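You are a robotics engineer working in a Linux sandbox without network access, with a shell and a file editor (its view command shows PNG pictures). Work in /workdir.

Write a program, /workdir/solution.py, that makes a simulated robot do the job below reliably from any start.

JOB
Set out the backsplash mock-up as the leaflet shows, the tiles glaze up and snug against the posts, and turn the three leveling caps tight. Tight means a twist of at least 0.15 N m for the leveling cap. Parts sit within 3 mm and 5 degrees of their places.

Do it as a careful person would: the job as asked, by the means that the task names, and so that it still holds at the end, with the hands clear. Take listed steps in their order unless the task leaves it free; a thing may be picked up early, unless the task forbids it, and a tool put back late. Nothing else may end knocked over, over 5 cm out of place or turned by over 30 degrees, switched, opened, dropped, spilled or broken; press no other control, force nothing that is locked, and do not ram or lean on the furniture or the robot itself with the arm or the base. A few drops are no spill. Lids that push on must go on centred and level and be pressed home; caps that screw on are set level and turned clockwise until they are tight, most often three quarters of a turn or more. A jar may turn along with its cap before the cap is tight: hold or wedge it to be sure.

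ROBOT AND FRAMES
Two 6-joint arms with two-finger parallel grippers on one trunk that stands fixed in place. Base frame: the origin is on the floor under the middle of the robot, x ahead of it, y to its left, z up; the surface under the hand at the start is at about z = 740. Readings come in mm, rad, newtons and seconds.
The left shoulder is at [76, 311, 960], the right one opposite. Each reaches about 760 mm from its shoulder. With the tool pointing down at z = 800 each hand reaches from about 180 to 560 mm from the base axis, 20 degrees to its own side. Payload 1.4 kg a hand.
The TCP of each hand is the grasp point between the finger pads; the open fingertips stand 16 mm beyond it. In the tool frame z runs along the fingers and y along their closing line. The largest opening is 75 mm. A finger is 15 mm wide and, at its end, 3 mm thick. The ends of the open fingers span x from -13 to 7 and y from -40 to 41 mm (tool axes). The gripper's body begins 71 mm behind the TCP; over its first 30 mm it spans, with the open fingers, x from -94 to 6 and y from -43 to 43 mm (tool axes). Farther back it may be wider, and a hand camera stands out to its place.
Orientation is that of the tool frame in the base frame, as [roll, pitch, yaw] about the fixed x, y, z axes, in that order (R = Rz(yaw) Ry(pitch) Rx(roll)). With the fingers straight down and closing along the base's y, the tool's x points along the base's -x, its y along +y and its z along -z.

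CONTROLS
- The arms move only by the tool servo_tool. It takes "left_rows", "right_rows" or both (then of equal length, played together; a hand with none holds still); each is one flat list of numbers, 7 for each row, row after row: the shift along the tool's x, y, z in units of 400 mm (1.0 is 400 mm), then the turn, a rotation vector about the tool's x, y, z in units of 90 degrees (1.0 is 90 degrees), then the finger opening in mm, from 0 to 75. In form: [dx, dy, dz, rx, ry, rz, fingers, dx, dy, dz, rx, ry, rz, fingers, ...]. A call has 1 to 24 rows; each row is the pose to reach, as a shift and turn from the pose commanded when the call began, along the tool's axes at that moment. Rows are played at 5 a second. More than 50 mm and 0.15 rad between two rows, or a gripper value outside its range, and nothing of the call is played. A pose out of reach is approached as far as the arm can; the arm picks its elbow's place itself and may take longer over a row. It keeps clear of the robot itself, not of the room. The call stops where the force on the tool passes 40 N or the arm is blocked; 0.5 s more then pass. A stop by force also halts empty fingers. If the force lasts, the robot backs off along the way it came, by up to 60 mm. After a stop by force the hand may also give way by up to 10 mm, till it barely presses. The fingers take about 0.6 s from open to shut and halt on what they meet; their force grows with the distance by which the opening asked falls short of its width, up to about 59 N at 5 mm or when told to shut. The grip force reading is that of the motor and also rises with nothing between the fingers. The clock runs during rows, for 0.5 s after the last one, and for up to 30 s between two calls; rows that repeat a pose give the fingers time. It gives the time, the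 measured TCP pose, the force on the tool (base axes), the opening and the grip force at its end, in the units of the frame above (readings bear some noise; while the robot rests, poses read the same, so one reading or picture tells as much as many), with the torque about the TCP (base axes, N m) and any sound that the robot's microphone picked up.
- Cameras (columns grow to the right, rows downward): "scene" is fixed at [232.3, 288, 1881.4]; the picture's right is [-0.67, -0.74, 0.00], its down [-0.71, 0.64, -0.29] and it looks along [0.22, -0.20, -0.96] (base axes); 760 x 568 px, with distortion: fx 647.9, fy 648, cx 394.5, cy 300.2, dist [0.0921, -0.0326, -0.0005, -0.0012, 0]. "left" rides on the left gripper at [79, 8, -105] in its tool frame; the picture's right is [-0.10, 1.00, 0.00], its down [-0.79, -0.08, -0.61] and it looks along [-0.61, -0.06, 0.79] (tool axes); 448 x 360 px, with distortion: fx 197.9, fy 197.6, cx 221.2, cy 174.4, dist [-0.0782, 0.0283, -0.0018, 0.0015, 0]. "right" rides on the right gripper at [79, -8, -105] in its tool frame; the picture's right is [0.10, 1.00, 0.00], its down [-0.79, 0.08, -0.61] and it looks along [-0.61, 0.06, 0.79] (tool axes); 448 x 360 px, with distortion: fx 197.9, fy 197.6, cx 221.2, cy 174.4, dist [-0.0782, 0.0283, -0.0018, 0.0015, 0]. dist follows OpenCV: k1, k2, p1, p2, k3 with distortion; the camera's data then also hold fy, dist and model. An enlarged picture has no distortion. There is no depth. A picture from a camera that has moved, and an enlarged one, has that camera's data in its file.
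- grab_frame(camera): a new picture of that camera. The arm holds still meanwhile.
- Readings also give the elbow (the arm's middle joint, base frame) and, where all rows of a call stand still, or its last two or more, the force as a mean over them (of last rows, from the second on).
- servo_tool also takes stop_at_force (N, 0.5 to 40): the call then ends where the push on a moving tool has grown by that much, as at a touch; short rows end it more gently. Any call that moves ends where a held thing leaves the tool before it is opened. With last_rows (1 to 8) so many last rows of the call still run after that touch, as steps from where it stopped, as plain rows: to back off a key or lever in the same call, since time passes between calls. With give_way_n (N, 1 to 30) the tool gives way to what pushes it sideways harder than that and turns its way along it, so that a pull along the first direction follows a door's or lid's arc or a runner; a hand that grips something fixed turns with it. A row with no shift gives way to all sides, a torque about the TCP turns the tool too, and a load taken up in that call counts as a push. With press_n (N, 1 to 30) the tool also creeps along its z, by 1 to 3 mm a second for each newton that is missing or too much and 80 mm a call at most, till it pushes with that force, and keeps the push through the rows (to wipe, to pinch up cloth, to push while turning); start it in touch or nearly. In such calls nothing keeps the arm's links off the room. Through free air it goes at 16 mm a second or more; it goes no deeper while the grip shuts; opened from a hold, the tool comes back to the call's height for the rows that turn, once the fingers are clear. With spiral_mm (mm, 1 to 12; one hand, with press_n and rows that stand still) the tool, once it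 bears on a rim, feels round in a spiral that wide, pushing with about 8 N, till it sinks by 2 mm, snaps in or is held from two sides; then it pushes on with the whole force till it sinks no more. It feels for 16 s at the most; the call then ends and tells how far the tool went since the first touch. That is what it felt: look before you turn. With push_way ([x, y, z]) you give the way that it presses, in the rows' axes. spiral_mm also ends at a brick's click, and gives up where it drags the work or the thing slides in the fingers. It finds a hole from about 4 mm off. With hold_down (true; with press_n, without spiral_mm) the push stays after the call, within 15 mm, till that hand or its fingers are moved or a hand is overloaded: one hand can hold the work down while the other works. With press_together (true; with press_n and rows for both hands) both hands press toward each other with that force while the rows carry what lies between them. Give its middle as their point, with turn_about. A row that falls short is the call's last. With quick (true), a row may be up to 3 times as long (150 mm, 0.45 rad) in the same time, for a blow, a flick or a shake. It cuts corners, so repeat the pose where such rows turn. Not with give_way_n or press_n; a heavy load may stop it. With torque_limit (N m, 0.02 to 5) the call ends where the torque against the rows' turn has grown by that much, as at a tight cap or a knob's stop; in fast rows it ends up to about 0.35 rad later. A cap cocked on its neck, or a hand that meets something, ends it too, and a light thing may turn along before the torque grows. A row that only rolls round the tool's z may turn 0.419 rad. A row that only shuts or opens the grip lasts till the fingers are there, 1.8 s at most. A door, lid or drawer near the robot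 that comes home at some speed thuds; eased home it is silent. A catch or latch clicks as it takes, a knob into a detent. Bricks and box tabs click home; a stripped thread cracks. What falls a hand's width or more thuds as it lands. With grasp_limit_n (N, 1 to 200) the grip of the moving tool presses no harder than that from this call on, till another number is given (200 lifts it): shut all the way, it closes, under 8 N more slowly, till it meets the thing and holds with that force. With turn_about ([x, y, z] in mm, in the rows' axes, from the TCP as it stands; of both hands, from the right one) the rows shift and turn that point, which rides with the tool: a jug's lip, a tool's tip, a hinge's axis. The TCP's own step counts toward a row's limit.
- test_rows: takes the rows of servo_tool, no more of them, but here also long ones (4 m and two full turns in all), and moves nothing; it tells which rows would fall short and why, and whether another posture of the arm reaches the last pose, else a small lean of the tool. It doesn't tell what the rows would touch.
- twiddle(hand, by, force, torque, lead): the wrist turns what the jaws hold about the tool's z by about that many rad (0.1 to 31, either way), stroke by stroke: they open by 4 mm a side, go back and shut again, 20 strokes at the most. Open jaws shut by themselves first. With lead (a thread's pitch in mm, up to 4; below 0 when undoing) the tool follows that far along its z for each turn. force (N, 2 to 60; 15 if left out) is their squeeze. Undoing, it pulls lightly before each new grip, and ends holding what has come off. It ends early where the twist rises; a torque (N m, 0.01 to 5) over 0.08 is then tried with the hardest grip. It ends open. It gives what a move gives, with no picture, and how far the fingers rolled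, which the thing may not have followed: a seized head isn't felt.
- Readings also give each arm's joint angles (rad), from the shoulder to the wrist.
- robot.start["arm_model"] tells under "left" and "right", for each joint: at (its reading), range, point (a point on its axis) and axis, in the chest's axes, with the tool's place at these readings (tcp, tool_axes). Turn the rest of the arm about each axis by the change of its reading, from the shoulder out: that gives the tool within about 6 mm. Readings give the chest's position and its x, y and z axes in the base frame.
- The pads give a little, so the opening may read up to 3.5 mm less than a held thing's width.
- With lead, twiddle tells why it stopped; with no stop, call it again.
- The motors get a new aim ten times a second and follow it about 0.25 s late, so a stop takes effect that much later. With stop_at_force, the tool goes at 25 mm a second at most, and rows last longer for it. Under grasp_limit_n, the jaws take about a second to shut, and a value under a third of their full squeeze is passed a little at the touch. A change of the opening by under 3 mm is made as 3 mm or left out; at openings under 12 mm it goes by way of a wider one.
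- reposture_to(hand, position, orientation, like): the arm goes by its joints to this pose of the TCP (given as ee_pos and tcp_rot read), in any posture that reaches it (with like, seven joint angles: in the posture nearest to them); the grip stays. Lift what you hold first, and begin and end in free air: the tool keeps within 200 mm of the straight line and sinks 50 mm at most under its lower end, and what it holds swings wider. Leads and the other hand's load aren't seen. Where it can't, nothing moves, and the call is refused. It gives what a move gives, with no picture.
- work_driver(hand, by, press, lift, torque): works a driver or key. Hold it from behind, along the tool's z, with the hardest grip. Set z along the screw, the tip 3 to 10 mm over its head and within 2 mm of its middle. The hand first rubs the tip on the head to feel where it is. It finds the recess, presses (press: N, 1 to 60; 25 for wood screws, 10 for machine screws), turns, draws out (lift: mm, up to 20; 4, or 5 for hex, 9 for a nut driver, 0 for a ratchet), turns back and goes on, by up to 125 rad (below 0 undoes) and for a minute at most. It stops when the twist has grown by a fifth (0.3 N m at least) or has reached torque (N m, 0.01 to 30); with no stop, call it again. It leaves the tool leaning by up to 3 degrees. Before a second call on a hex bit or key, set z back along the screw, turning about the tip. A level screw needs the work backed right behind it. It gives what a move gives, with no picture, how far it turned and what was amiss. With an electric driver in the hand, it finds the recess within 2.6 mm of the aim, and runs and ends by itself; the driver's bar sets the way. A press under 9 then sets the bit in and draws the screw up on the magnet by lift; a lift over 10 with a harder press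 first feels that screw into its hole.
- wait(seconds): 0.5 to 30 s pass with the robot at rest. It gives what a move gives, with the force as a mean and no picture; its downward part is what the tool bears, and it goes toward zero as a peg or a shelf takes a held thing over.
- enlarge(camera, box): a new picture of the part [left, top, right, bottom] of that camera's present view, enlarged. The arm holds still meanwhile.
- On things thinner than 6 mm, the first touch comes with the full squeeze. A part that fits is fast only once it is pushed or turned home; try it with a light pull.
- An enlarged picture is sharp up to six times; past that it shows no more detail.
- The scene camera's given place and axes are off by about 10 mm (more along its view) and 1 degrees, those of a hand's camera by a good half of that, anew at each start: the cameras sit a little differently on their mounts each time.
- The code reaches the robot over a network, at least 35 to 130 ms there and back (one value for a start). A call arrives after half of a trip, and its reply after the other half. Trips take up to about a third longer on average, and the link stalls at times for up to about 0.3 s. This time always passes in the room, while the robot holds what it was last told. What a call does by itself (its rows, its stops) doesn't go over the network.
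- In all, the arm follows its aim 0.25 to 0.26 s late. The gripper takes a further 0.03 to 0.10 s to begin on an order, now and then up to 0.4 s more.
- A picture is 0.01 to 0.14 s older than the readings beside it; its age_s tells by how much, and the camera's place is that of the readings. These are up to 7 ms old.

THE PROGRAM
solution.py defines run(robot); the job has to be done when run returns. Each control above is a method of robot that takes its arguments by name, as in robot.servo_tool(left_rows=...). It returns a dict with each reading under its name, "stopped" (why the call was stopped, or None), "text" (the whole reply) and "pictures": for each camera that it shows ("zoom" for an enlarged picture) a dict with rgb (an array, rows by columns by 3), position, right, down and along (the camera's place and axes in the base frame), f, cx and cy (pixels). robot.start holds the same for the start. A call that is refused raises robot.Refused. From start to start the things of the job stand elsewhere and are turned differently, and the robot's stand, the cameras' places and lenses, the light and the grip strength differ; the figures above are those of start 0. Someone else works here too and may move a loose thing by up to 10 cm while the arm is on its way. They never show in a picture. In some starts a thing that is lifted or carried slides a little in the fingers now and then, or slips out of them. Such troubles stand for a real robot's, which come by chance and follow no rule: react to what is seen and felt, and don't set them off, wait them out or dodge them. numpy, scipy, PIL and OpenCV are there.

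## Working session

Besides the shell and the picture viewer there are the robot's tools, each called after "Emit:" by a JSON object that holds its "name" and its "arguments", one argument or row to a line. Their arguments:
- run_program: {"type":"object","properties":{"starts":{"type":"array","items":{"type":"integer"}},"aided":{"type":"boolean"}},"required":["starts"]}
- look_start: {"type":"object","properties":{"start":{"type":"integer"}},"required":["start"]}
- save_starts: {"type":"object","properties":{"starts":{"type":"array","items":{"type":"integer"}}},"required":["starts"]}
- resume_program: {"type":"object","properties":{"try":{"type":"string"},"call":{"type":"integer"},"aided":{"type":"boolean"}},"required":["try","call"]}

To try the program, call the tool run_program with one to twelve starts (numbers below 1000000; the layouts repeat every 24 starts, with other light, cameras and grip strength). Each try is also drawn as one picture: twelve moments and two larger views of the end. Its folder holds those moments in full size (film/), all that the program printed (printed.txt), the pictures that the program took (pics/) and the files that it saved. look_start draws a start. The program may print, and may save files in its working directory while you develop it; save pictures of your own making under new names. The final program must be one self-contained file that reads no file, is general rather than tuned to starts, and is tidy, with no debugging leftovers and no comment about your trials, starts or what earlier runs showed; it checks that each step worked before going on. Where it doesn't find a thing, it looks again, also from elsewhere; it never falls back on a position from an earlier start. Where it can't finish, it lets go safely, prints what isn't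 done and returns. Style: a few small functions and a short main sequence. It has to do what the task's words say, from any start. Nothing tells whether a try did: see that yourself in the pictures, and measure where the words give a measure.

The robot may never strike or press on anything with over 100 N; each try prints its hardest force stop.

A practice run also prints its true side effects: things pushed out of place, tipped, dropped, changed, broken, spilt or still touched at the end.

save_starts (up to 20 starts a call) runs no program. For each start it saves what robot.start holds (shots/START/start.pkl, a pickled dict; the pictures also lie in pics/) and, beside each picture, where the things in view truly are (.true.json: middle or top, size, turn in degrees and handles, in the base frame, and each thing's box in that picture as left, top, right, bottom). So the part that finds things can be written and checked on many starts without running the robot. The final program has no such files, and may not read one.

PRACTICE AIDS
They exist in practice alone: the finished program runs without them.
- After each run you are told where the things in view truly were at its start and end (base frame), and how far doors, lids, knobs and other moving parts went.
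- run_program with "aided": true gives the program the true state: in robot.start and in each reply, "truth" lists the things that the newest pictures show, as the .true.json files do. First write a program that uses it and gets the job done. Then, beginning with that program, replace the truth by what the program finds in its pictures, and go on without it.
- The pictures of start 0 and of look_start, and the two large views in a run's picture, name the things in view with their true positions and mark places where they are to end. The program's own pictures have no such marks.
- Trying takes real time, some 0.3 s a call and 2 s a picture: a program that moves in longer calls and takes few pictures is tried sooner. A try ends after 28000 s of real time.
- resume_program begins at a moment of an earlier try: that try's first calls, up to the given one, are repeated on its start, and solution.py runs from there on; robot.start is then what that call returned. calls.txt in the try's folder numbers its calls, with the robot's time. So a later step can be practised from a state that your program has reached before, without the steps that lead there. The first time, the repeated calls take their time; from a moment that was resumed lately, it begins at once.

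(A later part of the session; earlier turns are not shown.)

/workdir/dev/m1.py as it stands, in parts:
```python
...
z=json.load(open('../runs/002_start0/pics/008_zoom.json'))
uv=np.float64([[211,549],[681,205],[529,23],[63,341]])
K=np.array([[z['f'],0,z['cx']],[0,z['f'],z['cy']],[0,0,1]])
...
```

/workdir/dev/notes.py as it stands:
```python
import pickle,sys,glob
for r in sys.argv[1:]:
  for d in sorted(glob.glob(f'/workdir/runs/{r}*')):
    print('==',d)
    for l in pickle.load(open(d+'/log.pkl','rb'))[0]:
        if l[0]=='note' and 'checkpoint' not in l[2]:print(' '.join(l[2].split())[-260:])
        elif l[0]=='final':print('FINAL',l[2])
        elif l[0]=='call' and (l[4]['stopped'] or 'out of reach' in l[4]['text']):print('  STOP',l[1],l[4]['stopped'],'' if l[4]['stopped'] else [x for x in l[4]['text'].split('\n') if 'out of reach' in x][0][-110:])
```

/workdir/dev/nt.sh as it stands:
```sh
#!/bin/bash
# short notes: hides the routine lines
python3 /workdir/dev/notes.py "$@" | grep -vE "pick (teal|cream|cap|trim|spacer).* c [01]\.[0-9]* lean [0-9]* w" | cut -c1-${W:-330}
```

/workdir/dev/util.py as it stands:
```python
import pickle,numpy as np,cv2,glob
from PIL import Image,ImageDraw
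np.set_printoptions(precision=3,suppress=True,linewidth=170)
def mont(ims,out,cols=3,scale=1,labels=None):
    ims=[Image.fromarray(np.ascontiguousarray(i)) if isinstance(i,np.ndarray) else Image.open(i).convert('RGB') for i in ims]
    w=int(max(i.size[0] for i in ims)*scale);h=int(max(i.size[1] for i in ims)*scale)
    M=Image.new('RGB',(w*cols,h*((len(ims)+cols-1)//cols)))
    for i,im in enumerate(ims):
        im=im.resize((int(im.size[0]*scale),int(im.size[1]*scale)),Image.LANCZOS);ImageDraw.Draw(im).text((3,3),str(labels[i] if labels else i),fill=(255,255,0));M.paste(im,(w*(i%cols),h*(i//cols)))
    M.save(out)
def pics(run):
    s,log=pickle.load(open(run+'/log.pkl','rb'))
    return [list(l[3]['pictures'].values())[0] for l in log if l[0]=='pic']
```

```bash
cd /workdir/dev; W=170 ./nt.sh 034_start3 | sed 's/np.float64//' | tail -n +3; cat traj.py tl.py ov.py
```

```text
[103 t200] inspect teal tile [-52. 27.] [-0. 0.4 0.4 0.2] true-me [-0.7 -0.6 -0.4 0.8 0. ]
[111 t219] pick teal tile l c 2.00 lean 5 stage w 49.20 [-0.2 0. -0.8 0. 0.1 0. ]
[142 t282] inspect teal tile [52. 27.] [-0.2 0.4 0. 0. ] true-me [-0.2 0.6 -0. -0. 0. ]
[154 t307] pick half tile r c 3.23 lean 30 w 47.10 exp 48 [-0. 0. -0. -0. -0.7 0. ]
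[156 t312] held [0.91] [ 0.3 1.6 -2.3 -0.7 -0.1 -0. ]
[169 t334] inspect half tile [-130. 27.] [-0.1 1.3 0. 0.5] true-me [-0.7 -1. -0. 0.5 0. ]
[178 t348] drag half tile r to [ 290.3 -197.6] got [ 289.1 -197.3]
[181 t350] inspect half tile [-130. 27.] [0. 1.2 0. 0.3] true-me [-0.8 -1. -0. 0.7 0. ]
[190 t365] drag half tile r to [ 289.9 -198.1] got [ 289.4 -196.3]
[193 t367] inspect half tile [-130. 27.] [ 0.2 0.8 0. -0.1] true-me [-0.3 -1.7 -0. 0.1 0. ]
[209 t403] drag half tile r to [ 567.1 -573.4] got [ 556.8 -576.4]
[212 t410] examine half tile True [ 564. -577.3] vs exp [-3. 6.6 -0.4]
[220 t424] pick half tile r c 2.63 lean 30 stage w 47.10 exp 48 [-0.1 0. -0.9 -0. -0.4 0. ]
[238 t476] pick half tile r c 0.21 lean 15 w 49.00 exp 50 [-1.2 0. -1.3 0. -0.1 0. ]
[240 t480] held [0.96] [-0.1 -0.3 -1.8 -0.3 -0.3 0.3]
[253 t500] inspect half tile [130. 27.] [-0.2 0.6 -0. 0.4] true-me [-0.7 1.2 0. 0.6 0. ]
[273 t549] held [0.59, 0.93] [ 1.6 -0.2 -4.4 0.4 4.3 0.9]
[285 t564] inspect cream tile [ 0. -27.] [ -1.1 -18.6 0.1 -0.1] true-me [ 0.5 -0.2 -0.1 0.1 0. ]
[293 t575] push [0 1] [('r', (43.21067069092174))]
[296 t577] inspect cream tile [ 0. -27.] [-1.8 0.1 0.2 0.6] true-me [ 0.4 0.1 -0.2 0.4 0. ]
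[305 t593] push [1. 0.] [('r', (8.638494245343278))]
[308 t598] inspect cream tile [ 0. -27.] [-0.7 -0.3 0.2 0.2] true-me [ 0.3 0.2 -0.2 0.8 0. ]
[319 t627] drag teal tile l to [547.4 253.3] got [538.6 256.5]
[327 t645] pick teal tile l c 2.58 lean 5 stage w 49.20 [-0.2 0. 0.3 0. -0. 0. ]
[344 t682] held [0.77, 0.78] [ 0. 0. 0. -0. -0. -0.]
[362 t702] inspect teal tile [-105. -27.] [ -4.4 -19.8 0.3 -0.6] true-me [ 0.8 -0.5 -0.3 0.6 0. ]
[369 t711] push [0 1] [('r', (46.731134539254256))]
[372 t713] inspect teal tile [-105. -27.] [-4.4 0.2 0.5 0.1] true-me [ 0.3 -0.5 -0.5 -0.1 0. ]
[379 t725] push [1. 0.] [('r', (14.858724982915177))]
[382 t730] inspect teal tile [-105. -27.] [-1. 0. 0.3 -0. ] true-me [ 0.1 -0.2 -0.3 0. 0. ]
[389 t742] push [1. 0.] [('r', (10.882144193675071))]
[392 t746] inspect teal tile [-105. -27.] [-0.7 0. 0.3 -0.1] true-me [ 0.7 -0.5 -0.3 0.1 0. ]
[409 t789] drag teal tile l to [511.4 98.6] got [505.1 100.6]
[423 t823] held [0.94] [ 0.8 -0.3 -2.7 0. 0.3 0.5]
[434 t836] inspect teal tile [105. -27.] [ 2.6 -20.2 0.2 -0.1] true-me [ 0.2 0.6 -0.2 0.1 0. ]
[445 t852] push [0 1] [('r', (48.185837476225736))]
[448 t855] inspect teal tile [105. -27.] [ 2.6 -0.2 0.2 -0.3] true-me [-0.1 1.5 -0.2 0.3 0. ]
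[455 t867] push [-1. 0.] [('r', (4.362221946829219))]
[458 t872] inspect teal tile [105. -27.] [ 2.4 -0. 0.1 -0.2] true-me [ 0.2 1.3 -0.1 0.2 0. ]
[467 t889] push [-1. 0.] [('r', (5.613181793660612))]
[470 t894] inspect teal tile [105. -27.] [ 2.4 -0. 0.1 -0.1] true-me [ 0.1 1.3 -0.1 0.1 0. ]
[480 t912] push [-1. 0.] [('r', (6.284319276437394))]
[483 t917] inspect teal tile [105. -27.] [ 2.1 -0.1 0.2 -0.1] true-me [ 0.4 1.3 -0.2 0.1 0. ]
[492 t934] push [-1. 0.] [('r', (4.124422078076623))]
[495 t939] inspect teal tile [105. -27.] [ 1.9 -0.1 0.1 -0.1] true-me [-0.4 1.6 -0.1 0.1 0. ]
[502 t951] push [-1. 0.] [('r', (3.4209162500423993))]
[505 t956] inspect teal tile [105. -27.] [ 2. 0. 0.1 -0. ] true-me [-0.4 1.6 -0.1 0. 0. ]
[512 t969] push [-1. 0.] [('r', (2.3974949222768522))]
[515 t974] inspect teal tile [105. -27.] [ 1.7 -0.1 0.1 -0.1] true-me [-0.1 1.6 -0.1 0.1 0. ]
[525 t992] push [-1. 0.] [('r', (7.699502409746618))]
[528 t996] inspect teal tile [105. -27.] [ 1.7 -0. 0.1 -0.1] true-me [-0.1 1.6 -0.1 0.1 0. ]
[535 t1010] push [-1. 0.] [('r', (4.379878279668336))]
[547 t1036] drag teal tile r to [ 529.7 -195.1] got [ 530.3 -199.6]
[570 t1067] inspect teal tile [105. -27.] [ 3. -18.9 0.2 0. ] true-me [ 0.3 1.2 -0.2 1. 0. ]
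[579 t1081] push [0 1] [('r', (45.67356309555278))]
[582 t1082] inspect teal tile [105. -27.] [ 2.7 -0. 0.1 -0.1] true-me [-0.2 1.3 -0.1 0.1 0. ]
[591 t1099] push [-1. 0.] [('r', (9.151118341352642))]
[594 t1104] inspect teal tile [105. -27.] [ 2.6 0.1 0.1 -0. ] true-me [-0. 1.2 -0.1 0. 0. ]
[603 t1120] push [-1. 0.] [('r', (7.846382623271385))]
[606 t1125] inspect teal tile [105. -27.] [ 1.8 -0. 0.2 -0. ] true-me [-0.2 1.6 -0.2 0. 0. ]
[616 t1143] push [-1. 0.] [('r', (6.812437442072685))]
[619 t1148] inspect teal tile [105. -27.] [ 1.1 -0.1 0.1 0. ] true-me [ 0.1 0.7 -0.1 1. 0. ]
[634 t1192] find_joint [-54.9 -51.2]
[644 t1208] lower_into 0.42 [-51.9 -30.5 9.6] [ 0.1 0.6 -0.3]
[648 t1210] find_joint [-54.8 -51.1]
[659 t1227] lower_into 1.05 [-52. -30.5 8.9] [-0.3 0.6 -0.2]
[663 t1228] find_joint [-54.7 -51.1]
[669 t1238] lower_into 1.07 [-50.9 -30.3 8.9] [-0.5 0.3 0.3]
[673 t1240] find_joint [-54.7 -51. ]
[679 t1250] lower_into 7.40 [-55.9 -29.9 2.6] [0.1 1.4 0.1]
[686 t1260] inspect spacer [-52. -30.] [-2.2 0. -0. -0.2] true-me [-0.9 0.1 0.3 1.2 0. ]
[698 t1278] find_joint [49.7 56. ]
[706 t1290] lower_into 7.47 [ 51.4 -30. 2.5] [-0.1 0.6 -0.1]
[712 t1300] inspect spacer [ 52. -30.] [-0.6 0.6 0.1 0.5] true-me [-0.5 1.2 0.2 0.5 0. ]
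[725 t1332] drag trim r to [667.9 -29.9] got [657. -18.]
[732 t1351] TROUBLE the trim is not where it was
[734 t1354] examine trim True [667.4 -15.1] vs exp [ 3.1 -7.4 -0.4]
[747 t1385] drag trim l to [674. 104.7] got [673.6 114.2]
[749 t1390] examine trim True [679.4 108.9] vs exp [-5. -6.1 0.5]
[759 t1416] drag trim l to [561.9 185. ] got [556.7 186.4]
[769 t1439] pick trim l c 2.63 lean 0 stage w 13.00 [ 0.1 0. 4.4 0. -0.1 0. ]
  STOP 786 stopped in row 5 (right hand): the held thing left the tool; the commanded pose is now the measured one 
[786 t1478] TROUBLE the trim is not in the fingers
[788 t1480] examine trim True [409.5 -54.7] vs exp [-13.4 44.9 2.6]
[794 t1492] TROUBLE the trim is not in the fingers
[817 t1523] inspect trim [ 0. -60.] [-0.8 0.5 0. 0.3] true-me [16.3 0.9 -0. 0.7 2. ]
FINAL te -0.7,-0.2,z0,1 | te -0.3,1.0,z0,0 | ha 0.2,-0.0,z0,0 | ha -0.9,1.8,z0,1 | cr -0.4,-0.1,z0,1 | te -2.8,-0.8,z0,1 | te 2.2,1.6,z0,1 | sp -3.1,0.1,z2,1 | sp -1.1,1.
from lib import *
d=glob.glob(f'/workdir/runs/{sys.argv[1]}')[0];L,CK=pickle.load(open(d+'/log.pkl','rb'));a0,a1=map(int,sys.argv[2:4])
s=pickle.load(open('/workdir/shots/0/start.pkl','rb'));arms=[Arm(Fake(s),x) for x in('left','right')];B=shift(z=740);side=0
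A={l[1]:l for l in L if l[0]=='aim'}
for l in L:
    if l[0]=='call' and l[1] in A:side=int(A[l[1]][2]=='right')
    if l[0]=='view':side=int(l[2]['side']=='right');arms[side].errors=l[2]['errors']
    if l[0]=='fit' and l[2]=='board' and l[3]>.78:B=l[6]
    if a0<=l[1]<=a1:
        if l[0]=='call':
            a=arms[side];a.read(l[4]);T=inv(B)@a.true_pose(a.q);r=l[4]
            print(l[1],l[3] or '',round(r['time']),a.side[0],'tcp',T[:3,3].round(1),'z',T[:3,2],'e',((A[l[1]][3]-A[l[1]][4])/DEG).round(1) if l[1] in A else '','F',(B[:3,:3].T@r[a.side+'_contact_force']).round(1),'w',a.width,'q',a.q,(r['stopped'] or '')[:70])
        if l[0]=='fit':print('   fit',l[2],round(l[3],2),(to_step(inv(l[5])@l[6])*[1,1,1,57,57,57]).round(1),(inv(B)@l[6])[:3,3].round(1))
        if l[0]=='note':print('  ',l[2][:150])
import pickle,sys,glob
L=pickle.load(open(glob.glob(f'/workdir/runs/{sys.argv[1]}')[0]+'/log.pkl','rb'))[0];a,b=map(int,sys.argv[2:4]);last=None
for l in L:
    if l[0]=='truth' and a<=l[1]<=b:
        x=[(t['centre'],t['yaw'],t['tilt']) for t in l[2] if sys.argv[4] in t['name']]
        if x!=last:print(l[1],x)
        last=x
import pickle,sys,glob,cv2,numpy as np
from util import mont
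d=glob.glob(f'/workdir/runs/{sys.argv[1]}')[0];L=pickle.load(open(d+'/log.pkl','rb'))[0]
views=[l[1] for l in L if l[0]=='view'];first=views[0];files=sorted(glob.glob(d+'/pics/*_zoom.png'),key=lambda f:int(f.split('/')[-1].split('_')[0]))[-len(views):]
ims=[];lab=[];k=2;sc=.7
for a in sys.argv[2:]:
    if '.' in a: sc=float(a);continue
    n=min(views,key=lambda v:abs(v-int(a)));im=cv2.cvtColor(cv2.imread(files[views.index(n)]),cv2.COLOR_BGR2RGB);im=cv2.resize(im,None,fx=k,fy=k,interpolation=cv2.INTER_CUBIC);t=str(n)
    F=[l for l in L if l[0]=='fit' and l[1]==n and l[7] is not None]
    for kind in {l[2] for l in F}:
        G=[l for l in F if l[2]==kind]
        for l in (G if len(G)<4 else [max(G,key=lambda l:l[3])]):
            t+=f' {kind} {l[3]:.2f}'
            for p,h in zip(l[7],l[8]):cv2.circle(im,tuple(np.int32((p+.5)*k)),1,(0,255,0) if h else (255,0,255),-1)
    ims.append(im);lab.append(t);print(t)
mont(ims,'/tmp/m.png',3 if len(ims)!=4 and sc<.75 else 2 if sc>.55 else 4,sc,lab)
```

```bash
cd /workdir/dev; python3 traj.py 034_start7 424 448 | cut -c1-200; python3 tl.py 034_start7 420 450 trim; python3 ov.py 034_start7 428 434 435 438 447 448
```

```text
424  804 r tcp [ 26.  101.5  94.7] z [-0.13  0.44 -0.89] e [ 0.1 -0.2 -0.1 -0.4  0.   0.4] F [ 0.7 -0.9 -1.7] w 74.5 q [ 0.37  0.92 -0.58  0.69  0.02 -0.03] 
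   fit trim 0.98 [-0.1  0.9 -0.7 -0.2 -0.   0.3] [  3.7 157.6 -24.7]
426  809 r tcp [  9.6 151.6  41. ] z [-0.49  0.33 -0.8 ] e [-0.1  0.2 -0.4 -0.2 -0.1  0.1] F [  2.6 -10.5  -0.5] w 32.6 q [ 0.32  1.14 -0.75  0.61  0.43 -1.  ] 
   fit trim 0.98 [-0.  -1.7 -0.7  0.  -0.1 -0.2] [  4.3 159.2 -24.7]
428  812 r tcp [ 10.2 154.8  11. ] z [-0.49  0.34 -0.81] e [-0.1 -0.5  0.7 -0.6  0.2 -0. ] F [-2.3  9.9 -1.6] w 32.6 q [ 0.32  1.2  -0.75  0.55  0.42 -1.  ] 
429  813 r tcp [ 10.3 152.8  -3.2] z [-0.49  0.33 -0.81] e [-0.1  0.2 -0.2 -0.5 -0.   0. ] F [ 1.9 -7.5 -0.5] w 32.6 q [ 0.32  1.21 -0.71  0.5   0.43 -1.  ] 
430  814 r tcp [ 11.8 155.4  -2.7] z [-0.49  0.34 -0.8 ] e [ 0.   0.1 -0.1 -0.1 -0.1  0.2] F [ 1.3 -5.8  1.1] w 32.6 q [ 0.32  1.21 -0.72  0.5   0.42 -1.01] 
431  815 r tcp [ 10.7 155.2  -2.4] z [-0.49  0.34 -0.8 ] e [-0.   0.2 -0.1  0.  -0.1  0.1] F [ 0.1 -0.3  1.1] w 13.1 q [ 0.32  1.21 -0.72  0.5   0.43 -1.01] 
432  818 r tcp [ 12.4 150.5  13.8] z [-0.48  0.32 -0.82] e [ 0.  -1.   0.3 -1.4  0.1  0.1] F [-1.1  2.4 -2. ] w 13.0 q [ 0.32  1.19 -0.75  0.58  0.43 -1.01] 
   [432 t818] pick trim r c 2.10 lean 37  w 13.00  [-0.2 -0.   1.   0.  -0.1  0. ]
433  821 r tcp [  8.6 -61.6  41.9] z [-0.56 -0.01 -0.83] e [ 0.1 -0.8  0.1 -0.4  0.5  0.4] F [ 0.1 -0.5 -1.5] w 13.0 q [ 0.39  0.57  0.26  0.49  0.59 -1.23] 
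434 {'seconds': 1.2} 823 r tcp [  8.6 -61.6  41.9] z [-0.56 -0.01 -0.83] e  F [ 0.3  0.8 -1. ] w 13.0 q [ 0.39  0.57  0.26  0.49  0.59 -1.23] 
   fit trim 0.97 [ 0.1 -0.1  0.1 -0.  -0.3 -0.1] [  2.3 -61.3  20.2]
   fit board 0.97 [-1.   1.3 -0.3  0.1  0.1 -0. ] [ 0.  0. -0.]
437  825 r tcp [  8.8 -63.7  30.9] z [-0.56 -0.01 -0.83] e [ 0.1 -0.4 -0.6  0.1  0.3  0.1] F [ 1.  -4.1 -2.6] w 13.0 q [ 0.39  0.59  0.28  0.44  0.59 -1.22] 
438  827 r tcp [  6.6 -59.4  50.4] z [-0.56 -0.01 -0.83] e [ 0.2 -0.9  0.3 -0.6  0.2  0.2] F [-1.   3.5 -1.1] w 13.0 q [ 0.39  0.56  0.23  0.53  0.59 -1.22] 
439  829 r tcp [  7.5 -61.6  34.2] z [-0.56 -0.02 -0.83] e [ 0.2 -0.6 -0.2 -0.5  0.2 -0. ] F [-0.5 -0.3 -2.7] w 13.0 q [ 0.39  0.59  0.26  0.47  0.59 -1.22] 
   fit board 0.98 [ 0.1  0.7 -0.2  0.2  0.1  0. ] [0. 0. 0.]
441  831 r tcp [  8.3 -64.9  30.3] z [-0.56 -0.02 -0.83] e [ 0.1  0.7  0.6 -1.6 -0.4  0.1] F [1.2 0.4 3.2] w 13.0 q [ 0.39  0.59  0.28  0.45  0.59 -1.23] 
442  836 r tcp [  8.8 -62.8  26.1] z [-0.56 -0.01 -0.83] e [ 0.   0.2  0.1 -0.1 -0.2 -0.1] F [0.1 0.  1.8] w 13.0 q [ 0.39  0.6   0.28  0.43  0.59 -1.22] 
443  837 r tcp [  7.9 -63.1  26.5] z [-0.56 -0.01 -0.83] e [-0.1  0.   0.  -0.2  0.2 -0. ] F [-0.3 -0.6 -0.2] w 13.0 q [ 0.39  0.6   0.28  0.43  0.59 -1.22] 
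444  838 r tcp [  9.  -67.8  26.5] z [-0.56 -0.03 -0.83] e [-0.  -0.1  0.2 -1.7 -0.3  0.1] F [0.4 1.  1.7] w 23.9 q [ 0.39  0.6   0.28  0.45  0.6  -1.22] 
445  840 r tcp [  9.6 -69.4  55.2] z [-0.56 -0.03 -0.83] e [ 0.1  0.  -0.4  0.2 -0.  -0.1] F [ 0.5 -0.1 -0.4] w 24.0 q [ 0.39  0.54  0.25  0.55  0.6  -1.22] 
446  844 r tcp [ -3.1 -51.1 119. ] z [ 0.01 -0.01 -1.  ] e [ 0.  -0.1 -0.1  0.2 -0.   0.1] F [ 0.   0.2 -1. ] w 74.9 q [ 0.54  0.82 -0.53  1.21  0.01 -0.02] 
   fit board 0.97 [ 2.  -2.8 -0.4 -0.1 -0.1 -0.1] [0. 0. 0.]
   fit trim 0.95 [-2.2 -2.1  0.  -0.   0.   0.5] [  3.3 -61.2   0. ]
   [448 t844] inspect trim [  0. -60.] [ 3.3 -1.2  0.   0.4] true-me [-2.7 -1.1 -0.   0.6  2. ]
   [448 t844] TROUBLE the trim is out of reach
   [448 t844] TROUBLE the trim is out of reach
   [448 t844] TROUBLE the trim is out of reach
   [448 t844] TROUBLE the trim is out of reach
   [448 t844] TROUBLE the trim is out of reach
   [448 t844] TROUBLE the trim is out of reach
   [448 t844] TROUBLE the trim is out of reach
422 [([642.0, -72.0, 745.0], -103.0, 0)]
435 [([423.0, -90.0, 790.0], -85.0, 1)]
440 [([424.0, -87.0, 782.0], -85.0, 0)]
447 [([422.0, -89.0, 774.0], -84.0, 2)]
427 trim 0.98
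435 trim 0.97
435 trim 0.97
436 board 0.97
447 board 0.97
448 trim 0.95
```

View /tmp/m.png

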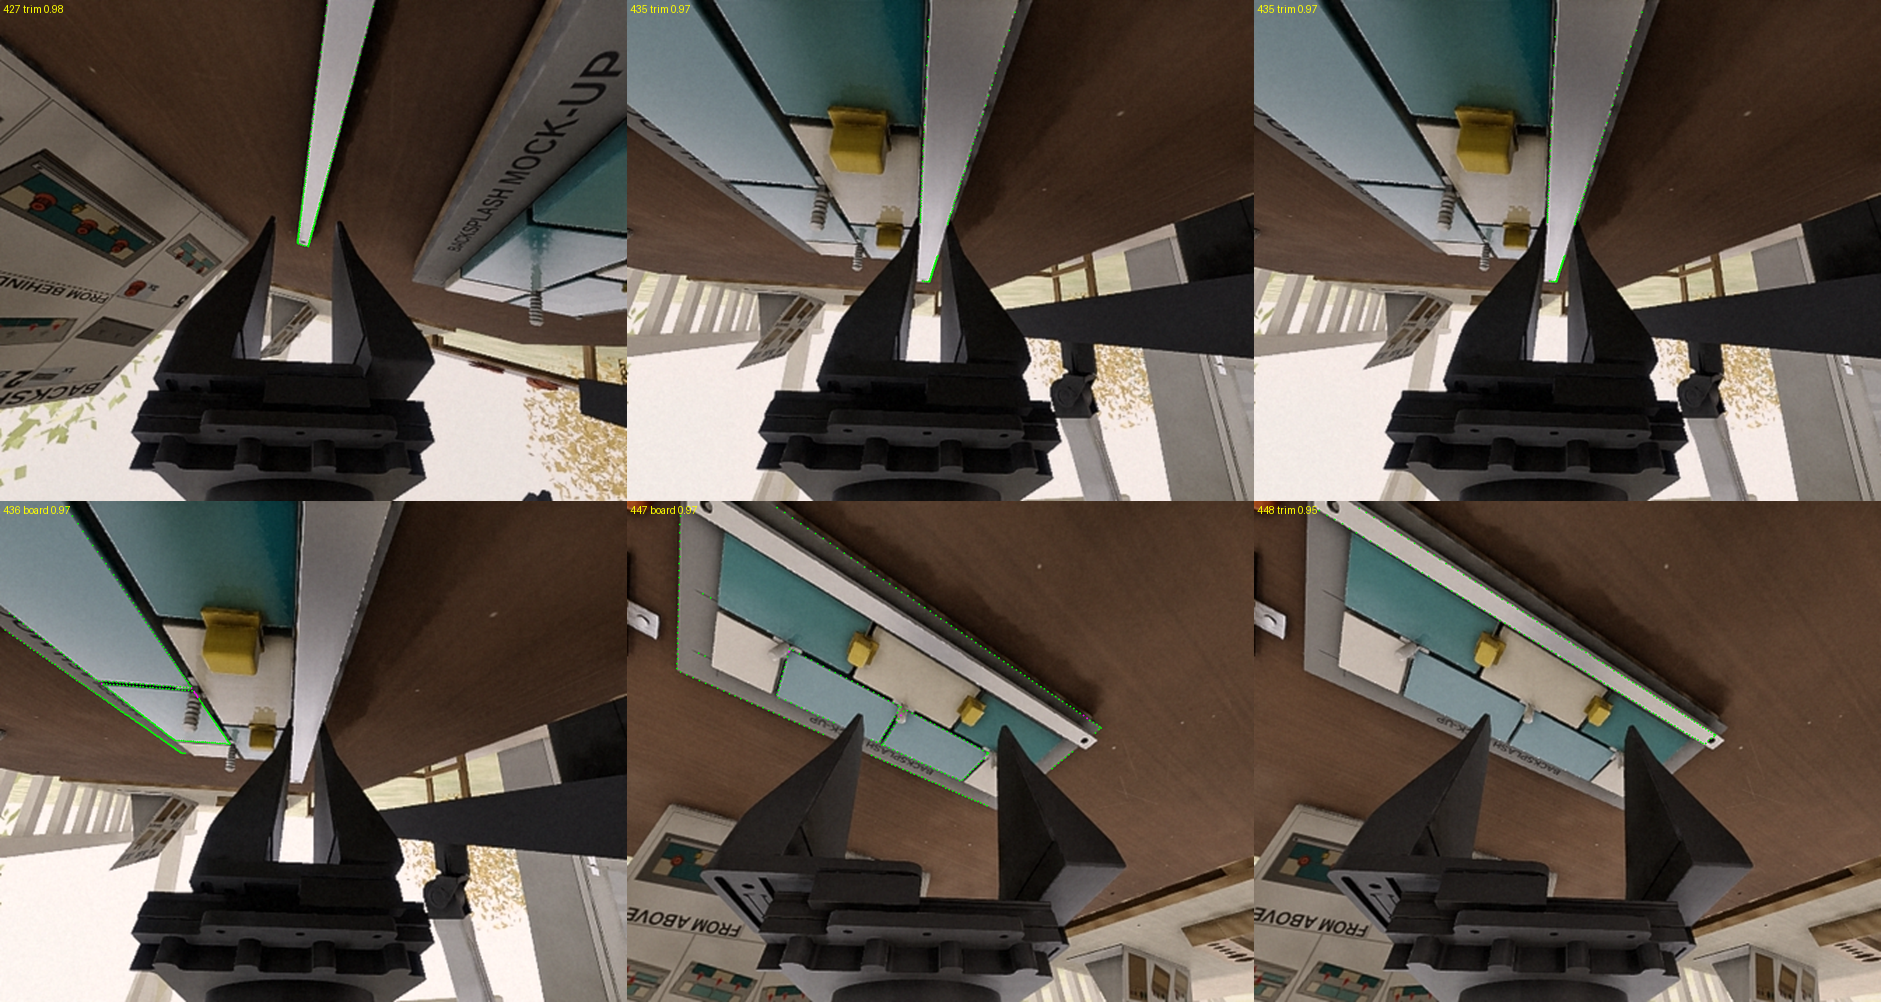

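```bash
cd /workdir/dev; python3 traj.py 034_start3 770 817 | grep -v "^[0-9]* {'sec" | awk '/fit trim/{n++; if(n>3 && last==1)next; last=1; print; next}{last=0;n=0;print}' | cut -c1-150; python3 tl.py 034_start3 760 820 trim; python3 ov.py 034_start3 778 780 788 790 796 817 0.56
```

```text
770  1444 l tcp [ 43.9 179.9  24.6] z [-0.01  0.01 -1.  ] e [-0.1 -0.1 -0.9  0.6  0.1  0.1] F [ 3.  -3.2 -1.4] w 13.0 q [-0.64  1.01 -0.47  1.   -0.03
771  1447 l tcp [ 43.9 181.1   3. ] z [-0.    0.01 -1.  ] e [ 0.   0.6 -0.6 -0.5 -0.2  0. ] F [-5.4  6.7 -0.6] w 13.0 q [-0.65  1.04 -0.45  0.94 -0.02
772  1448 l tcp [ 43.9 181.1   2.8] z [-0.    0.01 -1.  ] e [-0.  -0.  -0.1  0.1 -0.1  0.1] F [-0.2 -0.2 -1.2] w 13.0 q [-0.65  1.04 -0.45  0.94 -0.02
773  1449 l tcp [ 43.7 181.    2.8] z [-0.    0.01 -1.  ] e [ 0.  -0.  -0.   0.1 -0.1  0.1] F [0.3 0.  0.2] w 24.1 q [-0.65  1.04 -0.45  0.94 -0.02 -0
774  1452 l tcp [ 43.  181.5  30.8] z [-0.    0.02 -1.  ] e [ 0.1 -0.3  0.1 -0.  -0.1 -0. ] F [-3.6  5.  -1.3] w 24.1 q [-0.65  1.   -0.48  1.02 -0.02
775  1455 l tcp [ 33.6 198.6 124.8] z [ 0.04 -0.06 -1.  ] e [-0.1 -0.1  0.   0.1 -0.   0.3] F [ 3.8 -4.3  2.4] w 75.0 q [-0.72  0.82 -0.55  1.18 -0.02
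   fit trim 0.98 [ 2.6 -1.1 -0.9  0.1 -0.1  0. ] [ 46.9 180.7 -22.8]
777  1461 l tcp [-26.4 691.  264.1] z [ 0.15  0.12 -0.98] e  F [1.7 1.6 1.9] w 75.0 q [ 0.9  -0.21  0.24  1.3   0.   -0.  ] 
778  1462 l tcp [-25.6 690.3 264. ] z [ 0.15  0.11 -0.98] e [ 0.2  0.3 -0.4 -0.1 -0.1  0.1] F [-1.7 -2.3 -2.2] w 75.0 q [ 0.9  -0.21  0.24  1.3   0.  
779  1467 l tcp [-25.7 690.7 264.1] z [ 0.15  0.12 -0.98] e  F [-1.3 -1.3 -1.8] w 75.0 q [ 0.9  -0.21  0.24  1.3   0.   -0.  ] 
780  1468 r tcp [ 46.2 182.4  44.5] z [ 0.09  0.01 -1.  ] e [-0.2  0.   0.   0.3  0.1 -0.3] F [-1.5  0.6 -0.1] w 32.2 q [ 0.7   0.96 -0.5   0.98 -0.05
   fit trim 0.98 [-0.5 -1.1 -0.4  0.   0.7 -0.2] [ 46.5 179.6 -22.3]
782  1471 r tcp [ 45.7 179.5  14.3] z [ 0.09  0.01 -1.  ] e [-0.  -0.2  0.2  0.   0.  -0.2] F [ 4.8  1.8 -1.1] w 32.2 q [ 0.69  1.   -0.45  0.9  -0.04
783  1473 r tcp [ 45.3 179.8  -1.8] z [ 0.09  0.01 -1.  ] e [-0.1 -0.1 -0.1  0.3  0.  -0.1] F [-2.9 -0.7  0.1] w 32.2 q [ 0.69  1.02 -0.42  0.85 -0.04
784  1474 r tcp [ 45.2 180.   -1.9] z [ 0.09  0.01 -1.  ] e [-0.1 -0.1 -0.1  0.3  0.  -0.1] F [-1.1  0.3 -0.7] w 13.0 q [ 0.69  1.02 -0.42  0.85 -0.04
785  1476 r tcp [ 42.6 180.3  16.8] z [ 0.08  0.   -1.  ] e [-0.2 -0.8 -0.3  0.3  0.2 -0.1] F [-5.3 -1.4 -0.9] w 13.0 q [ 0.7   1.   -0.45  0.91 -0.05
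   [785 t1476] pick trim r c 0.00 lean 5  w 13.00  [-0.2  0.  -1.3  0.   0.1  0. ]
786  1478 r tcp [44.  81.3 72.7] z [ 0.07 -0.   -1.  ] e  F [-1.6 -0.5  0.8] w 0.0 q [ 0.5   0.81 -0.32  0.98 -0.03  0.17] stopped in row 5 (right han
   [786 t1478] TROUBLE the trim is not in the fingers
787  1480 r tcp [ 47.8  83.6 118.3] z [-0.  0. -1.] e [-0.  -0.1  0.3 -0.4 -0.1  0. ] F [-10.2  -2.1  -3.2] w 74.8 q [ 0.51  0.9  -0.66  1.3  -0.01  0
   fit trim 0.43 [-0.2 -7.5 -0.   0.   0.  -1.8] [ 44.9  74.2 -22.3]
   fit trim 0.0 [-0.   0.   0.  -0.  -0.   0.3] [ 44.9  81.7 -16.2]
   fit trim 0.0 [ 0. -0. -0.  0. -0.  0.] [ 33.4  85.2 -16.2]
   [788 t1480] examine trim True [409.5 -54.7] vs exp [-13.4  44.9   2.6]
789  1486 r tcp [ 28.9 128.6  56.4] z [ 0.11 -0.14 -0.98] e [ 0.2 -0.   0.2 -0.1 -0.2  0.2] F [ 2.9  2.9 -1.3] w 32.5 q [ 0.66  0.83 -0.3   0.95 -0.18
   fit trim 0.94 [ 0.1  3.  -3.2 -0.4  0.3  0.1] [ 30.1 128.7 -14.2]
791  1488 r tcp [ 27.5 130.6  22.7] z [ 0.1  -0.15 -0.98] e [ 0.2  0.  -0.1 -0.2 -0.2 -0.1] F [ 5.6  2.2 -1.6] w 32.5 q [ 0.67  0.89 -0.26  0.87 -0.19
792  1490 r tcp [ 25.9 130.4   6. ] z [ 0.1  -0.15 -0.98] e [ 0.1  0.1 -0.5 -0.  -0.  -0. ] F [ 3.9  0.4 -0.9] w 32.5 q [ 0.67  0.91 -0.24  0.82 -0.19
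793  1491 r tcp [ 27.4 132.1   4.9] z [ 0.1  -0.15 -0.98] e [ 0.  -0.  -0.2 -0.   0.  -0.2] F [-4.2 -1.3 -0.1] w 32.5 q [ 0.67  0.92 -0.24  0.82 -0.19
794  1492 r tcp [ 27.1 132.1   5.1] z [ 0.1  -0.14 -0.98] e [ 0.   0.1 -0.4  0.1 -0.   0. ] F [-2.9 -0.7 -0.1] w 0.0 q [ 0.67  0.91 -0.24  0.81 -0.19 
   [794 t1492] TROUBLE the trim is not in the fingers
795  1494 r tcp [ 32.7 130.7 118.8] z [-0.    0.01 -1.  ] e [-0.   0.1 -0.  -0.2 -0.1 -0. ] F [-0.1  0.1 -0.5] w 74.5 q [ 0.62  0.88 -0.63  1.29 -0.01
   fit trim 0.98 [ 1.8  1.3 -0.1 -0.  -0.   0.1] [ 31.8 130.4 -22.1]
797  1497 r tcp [ 30.7 130.5  45.8] z [ 0.09  0.01 -1.  ] e [-0.   0.1  0.1 -0.1 -0.3  0.1] F [ 2.4  1.7 -1.8] w 31.9 q [ 0.61  0.82 -0.24  0.87 -0.03
   fit trim 0.99 [ 0.1  1.2  0.6  0.  -0.1  0.2] [ 31.9 131.6 -21.5]
799  1499 r tcp [ 30.2 131.7  14.3] z [ 0.09  0.01 -1.  ] e [ 0.1 -0.1 -0.1  0.1 -0.2  0. ] F [-3.3 -1.2  0.8] w 31.9 q [ 0.61  0.87 -0.2   0.78 -0.03
800  1501 r tcp [ 28.5 130.7  -2.1] z [ 0.08  0.01 -1.  ] e [ 0.1 -0.2  0.  -0.4 -0.2  0.1] F [-2.2 -0.5 -0.9] w 31.9 q [ 0.61  0.9  -0.18  0.74 -0.03
801  1502 r tcp [ 29.8 130.9  -2.6] z [ 0.08  0.01 -1.  ] e [ 0.1 -0.2 -0.1  0.1 -0.2  0.1] F [-4.2 -0.6 -0.3] w 31.9 q [ 0.61  0.9  -0.18  0.74 -0.03
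802  1503 r tcp [ 29.7 131.5  -2.4] z [ 0.08  0.01 -1.  ] e [ 0.1 -0.2  0.   0.  -0.4  0.1] F [ 2.3  0.8 -0.3] w 13.3 q [ 0.61  0.9  -0.18  0.74 -0.03
803  1505 r tcp [ 28.9 130.7  19.4] z [ 0.08  0.01 -1.  ] e [ 0.  -0.4 -0.3  0.5  0.1  0. ] F [ 4.2  1.1 -1.9] w 13.3 q [ 0.61  0.86 -0.2   0.8  -0.03
   [803 t1505] pick trim r c 0.00 lean 5  w 13.30  [-1.1  0.  -1.6  0.  -0.3  0. ]
804  1509 r tcp [ -4.4 -59.7  43.2] z [ 0.07  0.   -1.  ] e [-0.  -0.2 -0.1 -0.2 -0.   0.2] F [-3.5 -0.1 -2. ] w 13.3 q [ 0.17  0.65  0.09  0.74 -0.01
   fit trim 0.96 [-0.  -0.5  0.1  0.   0.1  0.2] [ -2.5 -59.9  23.6]
   fit board 0.97 [-0.3  0.5  1.   0.1 -0.   0. ] [-0.  0.  0.]
807  1511 r tcp [ -3.4 -58.9  30.4] z [ 0.08  0.   -1.  ] e [-0.1 -0.5 -0.1  0.2 -0.   0. ] F [ 6.4 -1.4 -1.3] w 13.3 q [ 0.17  0.67  0.11  0.69 -0.01
808  1513 r tcp [ -2.6 -59.7  49.3] z [ 0.08  0.   -1.  ] e [ 0.  -0.4 -0.1  0.1 -0.1  0. ] F [ 0.1  0.2 -1.3] w 13.3 q [ 0.17  0.64  0.07  0.76 -0.01
809  1514 r tcp [ -3.9 -59.   31.3] z [ 0.07  0.   -1.  ] e [-0.1 -0.6 -0.3  0.2 -0.1  0. ] F [-0.6  0.5 -1.8] w 13.3 q [ 0.17  0.67  0.1   0.7  -0.01
   fit board 0.98 [ 0.2 -0.4 -0.1 -0.1 -0.2  0.1] [ 0. -0.  0.]
811  1516 r tcp [ -2.6 -59.4  25.5] z [ 0.08  0.   -1.  ] e [ 0.1  0.1  0.5 -0.4 -0.2  0. ] F [ 2.1 -0.6  0.7] w 13.3 q [ 0.17  0.68  0.11  0.67 -0.01
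812  1518 r tcp [ -2.6 -59.   25.6] z [ 0.08  0.   -1.  ] e [-0.  -0.  -0.   0.1 -0.1  0. ] F [0.2 0.3 1.4] w 13.3 q [ 0.17  0.67  0.11  0.67 -0.01 -0
813  1519 r tcp [ -2.6 -59.5  25.7] z [ 0.08  0.   -1.  ] e [-0. -0.  0.  0.  0. -0.] F [-1.3  0.5  0.2] w 24.3 q [ 0.17  0.67  0.11  0.67 -0.01 -0.12
814  1522 r tcp [ -1.9 -59.8  54.9] z [ 0.07  0.   -1.  ] e [ 0.1 -0.4  0.3 -0.1 -0.1  0. ] F [ 2.3 -0.5  0.6] w 24.3 q [ 0.17  0.63  0.06  0.77 -0.01
815  1523 r tcp [ 10.7 -60.4 125.5] z [-0.    0.01 -1.  ] e [ 0.1 -0.3  0.2  0.  -0.2  0.3] F [ 1.   0.5 -0.6] w 74.8 q [ 0.16  0.67 -0.3   1.17 -0.02
   fit board 0.97 [-0.5 -0.9 -0.1  0.   0.  -0.1] [0. 0. 0.]
   fit trim 0.96 [-0.1 -0.2  0.  -0.  -0.   0.2] [ -0.8 -59.5   0. ]
   [817 t1523] inspect trim [  0. -60.] [-0.8  0.5  0.   0.3] true-me [16.3  0.9 -0.   0.7  2. ]
   [817 t1523] checkpoint 9
761 [([569.0, 177.0, 745.0], 87.0, 0)]
776 [([417.0, 0.0, 745.0], 19.0, 0)]
788 [([433.0, -45.0, 745.0], 21.0, 0)]
805 [([455.0, -240.0, 791.0], 17.0, 1)]
810 [([454.0, -239.0, 780.0], 17.0, 0)]
816 [([456.0, -238.0, 774.0], 17.0, 2)]
776 trim 0.98
781 trim 0.98
788 trim 0.43 trim 0.18 trim 0.98
790 trim 0.94
796 trim 0.98
817 trim 0.96
```

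View /tmp/m.png

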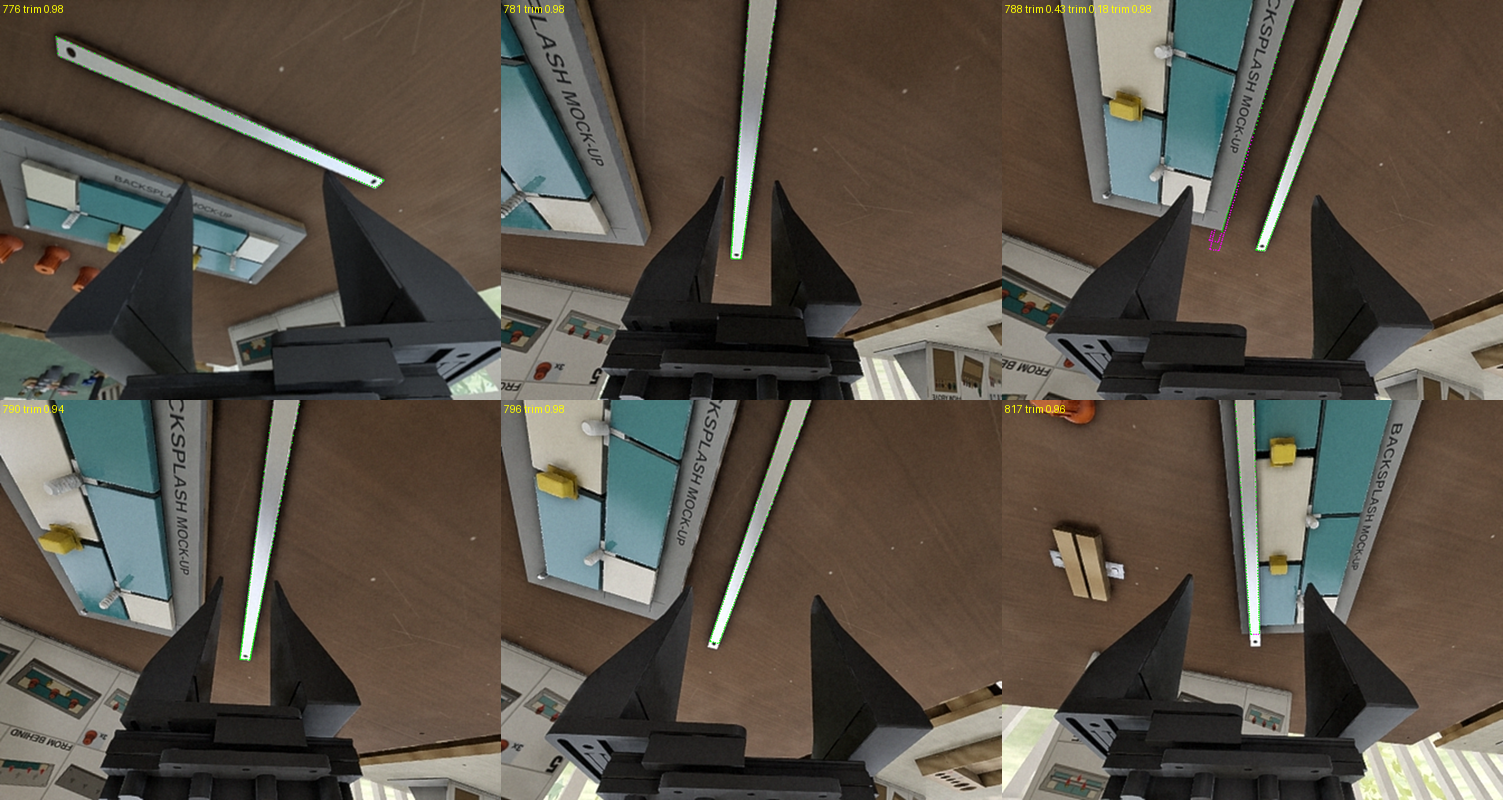

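```bash
cd /workdir/dev; python3 traj.py 034_start4 84 125 | cut -c1-220; python3 tl.py 034_start4 80 125 teal | cut -c1-200; tail -5 ../runs/034_start4/calls.txt | cut -c1-300
```

```text
84  166 r tcp [-156.  -186.5   -4.5] z [-0.49 -0.02 -0.87] e [ 0.  -0.1 -0.2 -0.1  0.1 -0.1] F [ 2.2 -0.6 -0.1] w 69.0 q [ 0.86  0.66  0.35  0.15  0.31 -0.59] 
85  167 r tcp [-157.7 -185.5   -3.8] z [-0.5  -0.02 -0.87] e [ 0.  -0.1 -0.1 -0.1 -0.1  0. ] F [ 2.2 -0.9  0.1] w 69.0 q [ 0.86  0.66  0.35  0.15  0.31 -0.6 ] 
86  169 r tcp [-157.2 -185.2   -3.8] z [-0.5  -0.02 -0.87] e [ 0.1 -0.1 -0.1 -0.2 -0.1  0.1] F [ 1.  -0.8  0.5] w 49.0 q [ 0.86  0.66  0.35  0.15  0.31 -0.6 ] 
87  171 r tcp [-156.2 -185.9   18.1] z [-0.49 -0.02 -0.87] e [-0.  -0.5 -0.2 -0.2  0.2  0.1] F [-1.1  1.4 -0.9] w 49.0 q [ 0.86  0.6   0.34  0.23  0.31 -0.6 ] 
   [87 t171] pick teal tile r c 0.42 lean 30  w 49.00  [-1.2  0.  -0.6  0.  -0.1  0. ]
88  174 r tcp [-50.2  37.8  37. ] z [-0.49  0.03 -0.87] e [ 0.  -0.1 -1.2  0.4  0.5  0.3] F [-0.2  1.7 -1.1] w 49.0 q [ 0.36  0.97 -0.45  0.8   0.44 -1.  ] 
   fit teal tile 0.94 [-1.   0.  -0.3 -0.1 -0.4 -0.4] [-55.7  37.8  18.2]
   fit board 0.74 [-1.  -0.5  0.1  0.1  0.1 -0.1] [-1.9  0.3  0.3]
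91  176 r tcp [-54.   39.8  19.6] z [-0.49  0.03 -0.87] e [ 0.1 -0.6  0.1 -0.2  0.5 -0.1] F [-2.   3.5 -0.6] w 49.0 q [ 0.37  1.01 -0.46  0.76  0.43 -1.  ] 
92  178 r tcp [-54.8  37.7  36.4] z [-0.49  0.02 -0.87] e [ 0.1 -0.6 -0.4 -0.   0.3  0.2] F [-2.1  4.2 -0.1] w 49.0 q [ 0.37  0.99 -0.48  0.81  0.43 -1.  ] 
93  180 r tcp [-55.1  36.8  20.8] z [-0.49  0.02 -0.87] e [-0.  -0.6 -0.1 -0.5  0.3  0.1] F [-1.6  6.2 -2.8] w 49.0 q [ 0.37  1.01 -0.46  0.78  0.43 -1.  ] 
94  182 r tcp [-56.7  39.7  38. ] z [-0.49  0.02 -0.87] e [-0.2 -0.9  0.2 -0.3  0.3  0. ] F [ 3.4 -7.1 -2. ] w 49.0 q [ 0.37  1.   -0.51  0.83  0.44 -1.  ] 
95  184 r tcp [-55.1  40.1  22.3] z [-0.49  0.02 -0.87] e [ 0.  -0.7  0.1 -0.3  0.2 -0.1] F [ 0.2  1.9 -1.2] w 49.0 q [ 0.37  1.02 -0.48  0.79  0.44 -1.  ] 
96  185 r tcp [-54.6  40.7  19.9] z [-0.49  0.03 -0.87] e [-0.1 -1.2  0.6 -0.7  0.1 -0.4] F [-2.5  5.7 -0.7] w 49.0 q [ 0.37  1.01 -0.45  0.75  0.43 -1.  ] 
97  191 r tcp [-48.9  34.9  20.7] z [-0.5   0.03 -0.87] e  F [ 2.3 -3.   1.1] w 49.0 q [ 0.36  0.96 -0.36  0.71  0.44 -1.08] 
98  192 r tcp [-48.7  35.2  20.9] z [-0.5   0.03 -0.87] e [ 0.1 -0.   0.1  2.1  0.9 -0.3] F [ 0.7 -2.8  0. ] w 49.0 q [ 0.36  0.96 -0.36  0.71  0.44 -1.08] 
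99  194 r tcp [-47.8  33.   19.8] z [-0.5   0.02 -0.87] e [0.6 0.5 1.  5.4 2.1 0.3] F [ 1.4 -2.  -0.4] w 49.0 q [ 0.36  0.96 -0.36  0.72  0.44 -1.07] 
100  196 r tcp [-48.2  35.7  20.4] z [-0.5   0.04 -0.87] e [ 0.1 -0.  -0.1  0.5  0.3 -0.2] F [ 1.4 -2.   0.3] w 49.0 q [ 0.36  0.96 -0.36  0.7   0.44 -1.07] 
101  197 r tcp [-47.3  34.5  20.6] z [-0.5   0.03 -0.87] e [ 0.1 -0.1  0.1 -0.2  0.2  0.2] F [ 1.  -4.2  0.2] w 60.0 q [ 0.36  0.96 -0.36  0.72  0.45 -1.08] 
102  199 r tcp [-45.7  33.3  49.6] z [-0.49  0.02 -0.87] e [ 0.1 -0.2  0.1 -0.5  0.1 -0.1] F [ 2.2 -5.9 -0.8] w 60.0 q [ 0.36  0.92 -0.41  0.81  0.44 -1.08] 
103  203 r tcp [-56.8  40.2  66. ] z [-0.16  0.3  -0.94] e [ 0.  -0.5  0.6 -0.   0.2 -0.1] F [-2.1  5.3  0.4] w 75.0 q [ 0.44  0.96 -0.56  0.83 -0.02  0.02] 
   fit board 0.95 [ 0.6 -0.2  0.  -0.2 -0.1  0.2] [-0.  0.  0.]
   fit teal tile 0.94 [ 0.7  0.4  0.2  0.  -0.1 -0.2] [-52.   36.    0.2]
   [105 t203] inspect teal tile [-52.  27.] [ 0.   9.2  0.2 -0.9] true-me [-0.8  1.4 -0.2 -0.1  0. ]
106  207 r tcp [-46.5  35.7  64. ] z [-0.5   0.01 -0.87] e [-0.1 -0.2  0.1 -0.1  0.2  0.1] F [-0.6  2.4  0.3] w 69.0 q [ 0.35  0.94 -0.5   0.91  0.46 -1.07] 
   fit teal tile 0.96 [-1.  -0.7  0.1  0.  -0.1  0. ] [-51.   36.7   0.3]
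108  209 r tcp [-45.3  35.9  33.7] z [-0.5   0.   -0.87] e [-0.1 -0.5  0.6 -0.6  0.1 -0.1] F [ 0.6 -2.9 -0.1] w 69.0 q [ 0.35  0.98 -0.46  0.83  0.46 -1.07] 
109  211 r tcp [-45.1  34.6  17.4] z [-0.5   0.   -0.87] e [-0.1 -0.2 -0.1 -0.2  0.1 -0.1] F [ 2.1 -4.6  0.1] w 69.0 q [ 0.35  1.   -0.42  0.77  0.46 -1.07] 
110  213 r tcp [-45.7  38.5  35.6] z [-0.5   0.01 -0.87] e [-0.1 -0.3  0.2  0.1  0.3  0. ] F [-0.5  1.9  0.2] w 69.0 q [ 0.35  0.98 -0.46  0.83  0.46 -1.07] 
111  215 r tcp [-44.3  36.4  19.6] z [-0.5   0.   -0.87] e [-0.  -0.2  0.1 -0.5  0.1  0. ] F [ 2.  -5.4 -0.5] w 69.0 q [ 0.35  1.   -0.44  0.79  0.46 -1.07] 
112  216 r tcp [-45.3  37.   20.2] z [-0.5   0.   -0.87] e [-0.1 -0.2  0.1 -0.3  0.1  0. ] F [-0.2  1.4 -0.6] w 49.0 q [ 0.35  1.   -0.44  0.79  0.46 -1.07] 
113  218 r tcp [-44.6  34.7  38.9] z [-0.5  -0.   -0.87] e [-0.  -0.5 -0.6  0.3  0.2 -0. ] F [ 1.3 -2.4 -0.8] w 49.0 q [ 0.35  0.97 -0.47  0.85  0.46 -1.07] 
   [113 t218] pick teal tile r c 0.42 lean 30  w 49.00  [ 0.2  0.   0.4  0.  -0.2  0. ]
114  222 r tcp [ -28.2 -169.1   17.8] z [-0.44  0.21 -0.87] e [ 0.2 -0.2 -0.6 -0.7  0.1  0.1] F [-0.1 -1.3 -1.2] w 49.0 q [ 0.63  0.34  0.78 -0.    0.19 -0.36] 
115  224 r tcp [ -31.8 -166.7   -3.6] z [-0.45  0.22 -0.87] e [ 0.   0.9 -0.3 -1.   0.  -0.1] F [ 1.6 -1.7  3.4] w 49.0 q [ 0.63  0.42  0.8  -0.12  0.19 -0.36] 
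116  226 r tcp [ -31.9 -166.8   -3.5] z [-0.45  0.22 -0.87] e [-0.  -0.  -0.  -0.5  0.1 -0. ] F [0.5 0.2 1.2] w 49.0 q [ 0.63  0.42  0.8  -0.12  0.19 -0.35] 
117  227 r tcp [ -32.1 -166.6   -3.4] z [-0.45  0.22 -0.87] e [ 0.  -0.  -0.1 -0.4  0.1 -0. ] F [ 0.4  0.  -1.4] w 60.0 q [ 0.63  0.42  0.8  -0.12  0.19 -0.35] 
118  229 r tcp [ -32.3 -165.5   27.2] z [-0.45  0.22 -0.87] e [ 0.1 -0.1  0.3 -0.2 -0.   0.1] F [-1.   0.1 -0.5] w 60.0 q [ 0.63  0.32  0.77  0.01  0.19 -0.36] 
119  230 l tcp [-583.6 -331.1  264.8] z [-0.17  0.16 -0.97] e [ 0.  -0.1  0.3 -0.3 -0.   0.1] F [ 0.5 -0.3 -1. ] w 75.0 q [ 0.9  -0.2   0.23  1.3   0.   -0.  ] 
120  236 l tcp [-583.7 -331.   264.8] z [-0.17  0.16 -0.97] e  F [0.8 0.7 0. ] w 75.0 q [ 0.9  -0.2   0.23  1.3  -0.    0.  ] 
121  236 r tcp [ 369.  -263.   264.4] z [ 0.17  0.19 -0.97] e [-0.3  0.5 -0.2 -0.3  0.2 -0.1] F [ 1.  -0.2  1.4] w 60.0 q [-0.9  -0.21  0.23  1.31 -0.    0.  ] 
82 [([318.0, 44.0, 745.0], -92.0, 0), ([532.0, 404.0, 745.0], -107.0, 0), ([647.0, 248.0, 745.0], 6.0, 0), ([308.0, 255.0, 745.0], -90.0, 0)]
89 [([531.0, -78.0, 786.0], -98.0, 0), ([532.0, 404.0, 745.0], -107.0, 0), ([647.0, 248.0, 745.0], 6.0, 0), ([308.0, 255.0, 745.0], -90.0, 0)]
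104 [([530.0, -81.0, 769.0], -95.0, 0), ([532.0, 404.0, 745.0], -107.0, 0), ([647.0, 248.0, 745.0], 6.0, 0), ([308.0, 255.0, 745.0], -90.0, 0)]
118 228.8 s servo_tool
119 230.2 s servo_tool
120 235.6 s servo_tool
121 236.3 s servo_tool
122 236.4 s grab_frame
```

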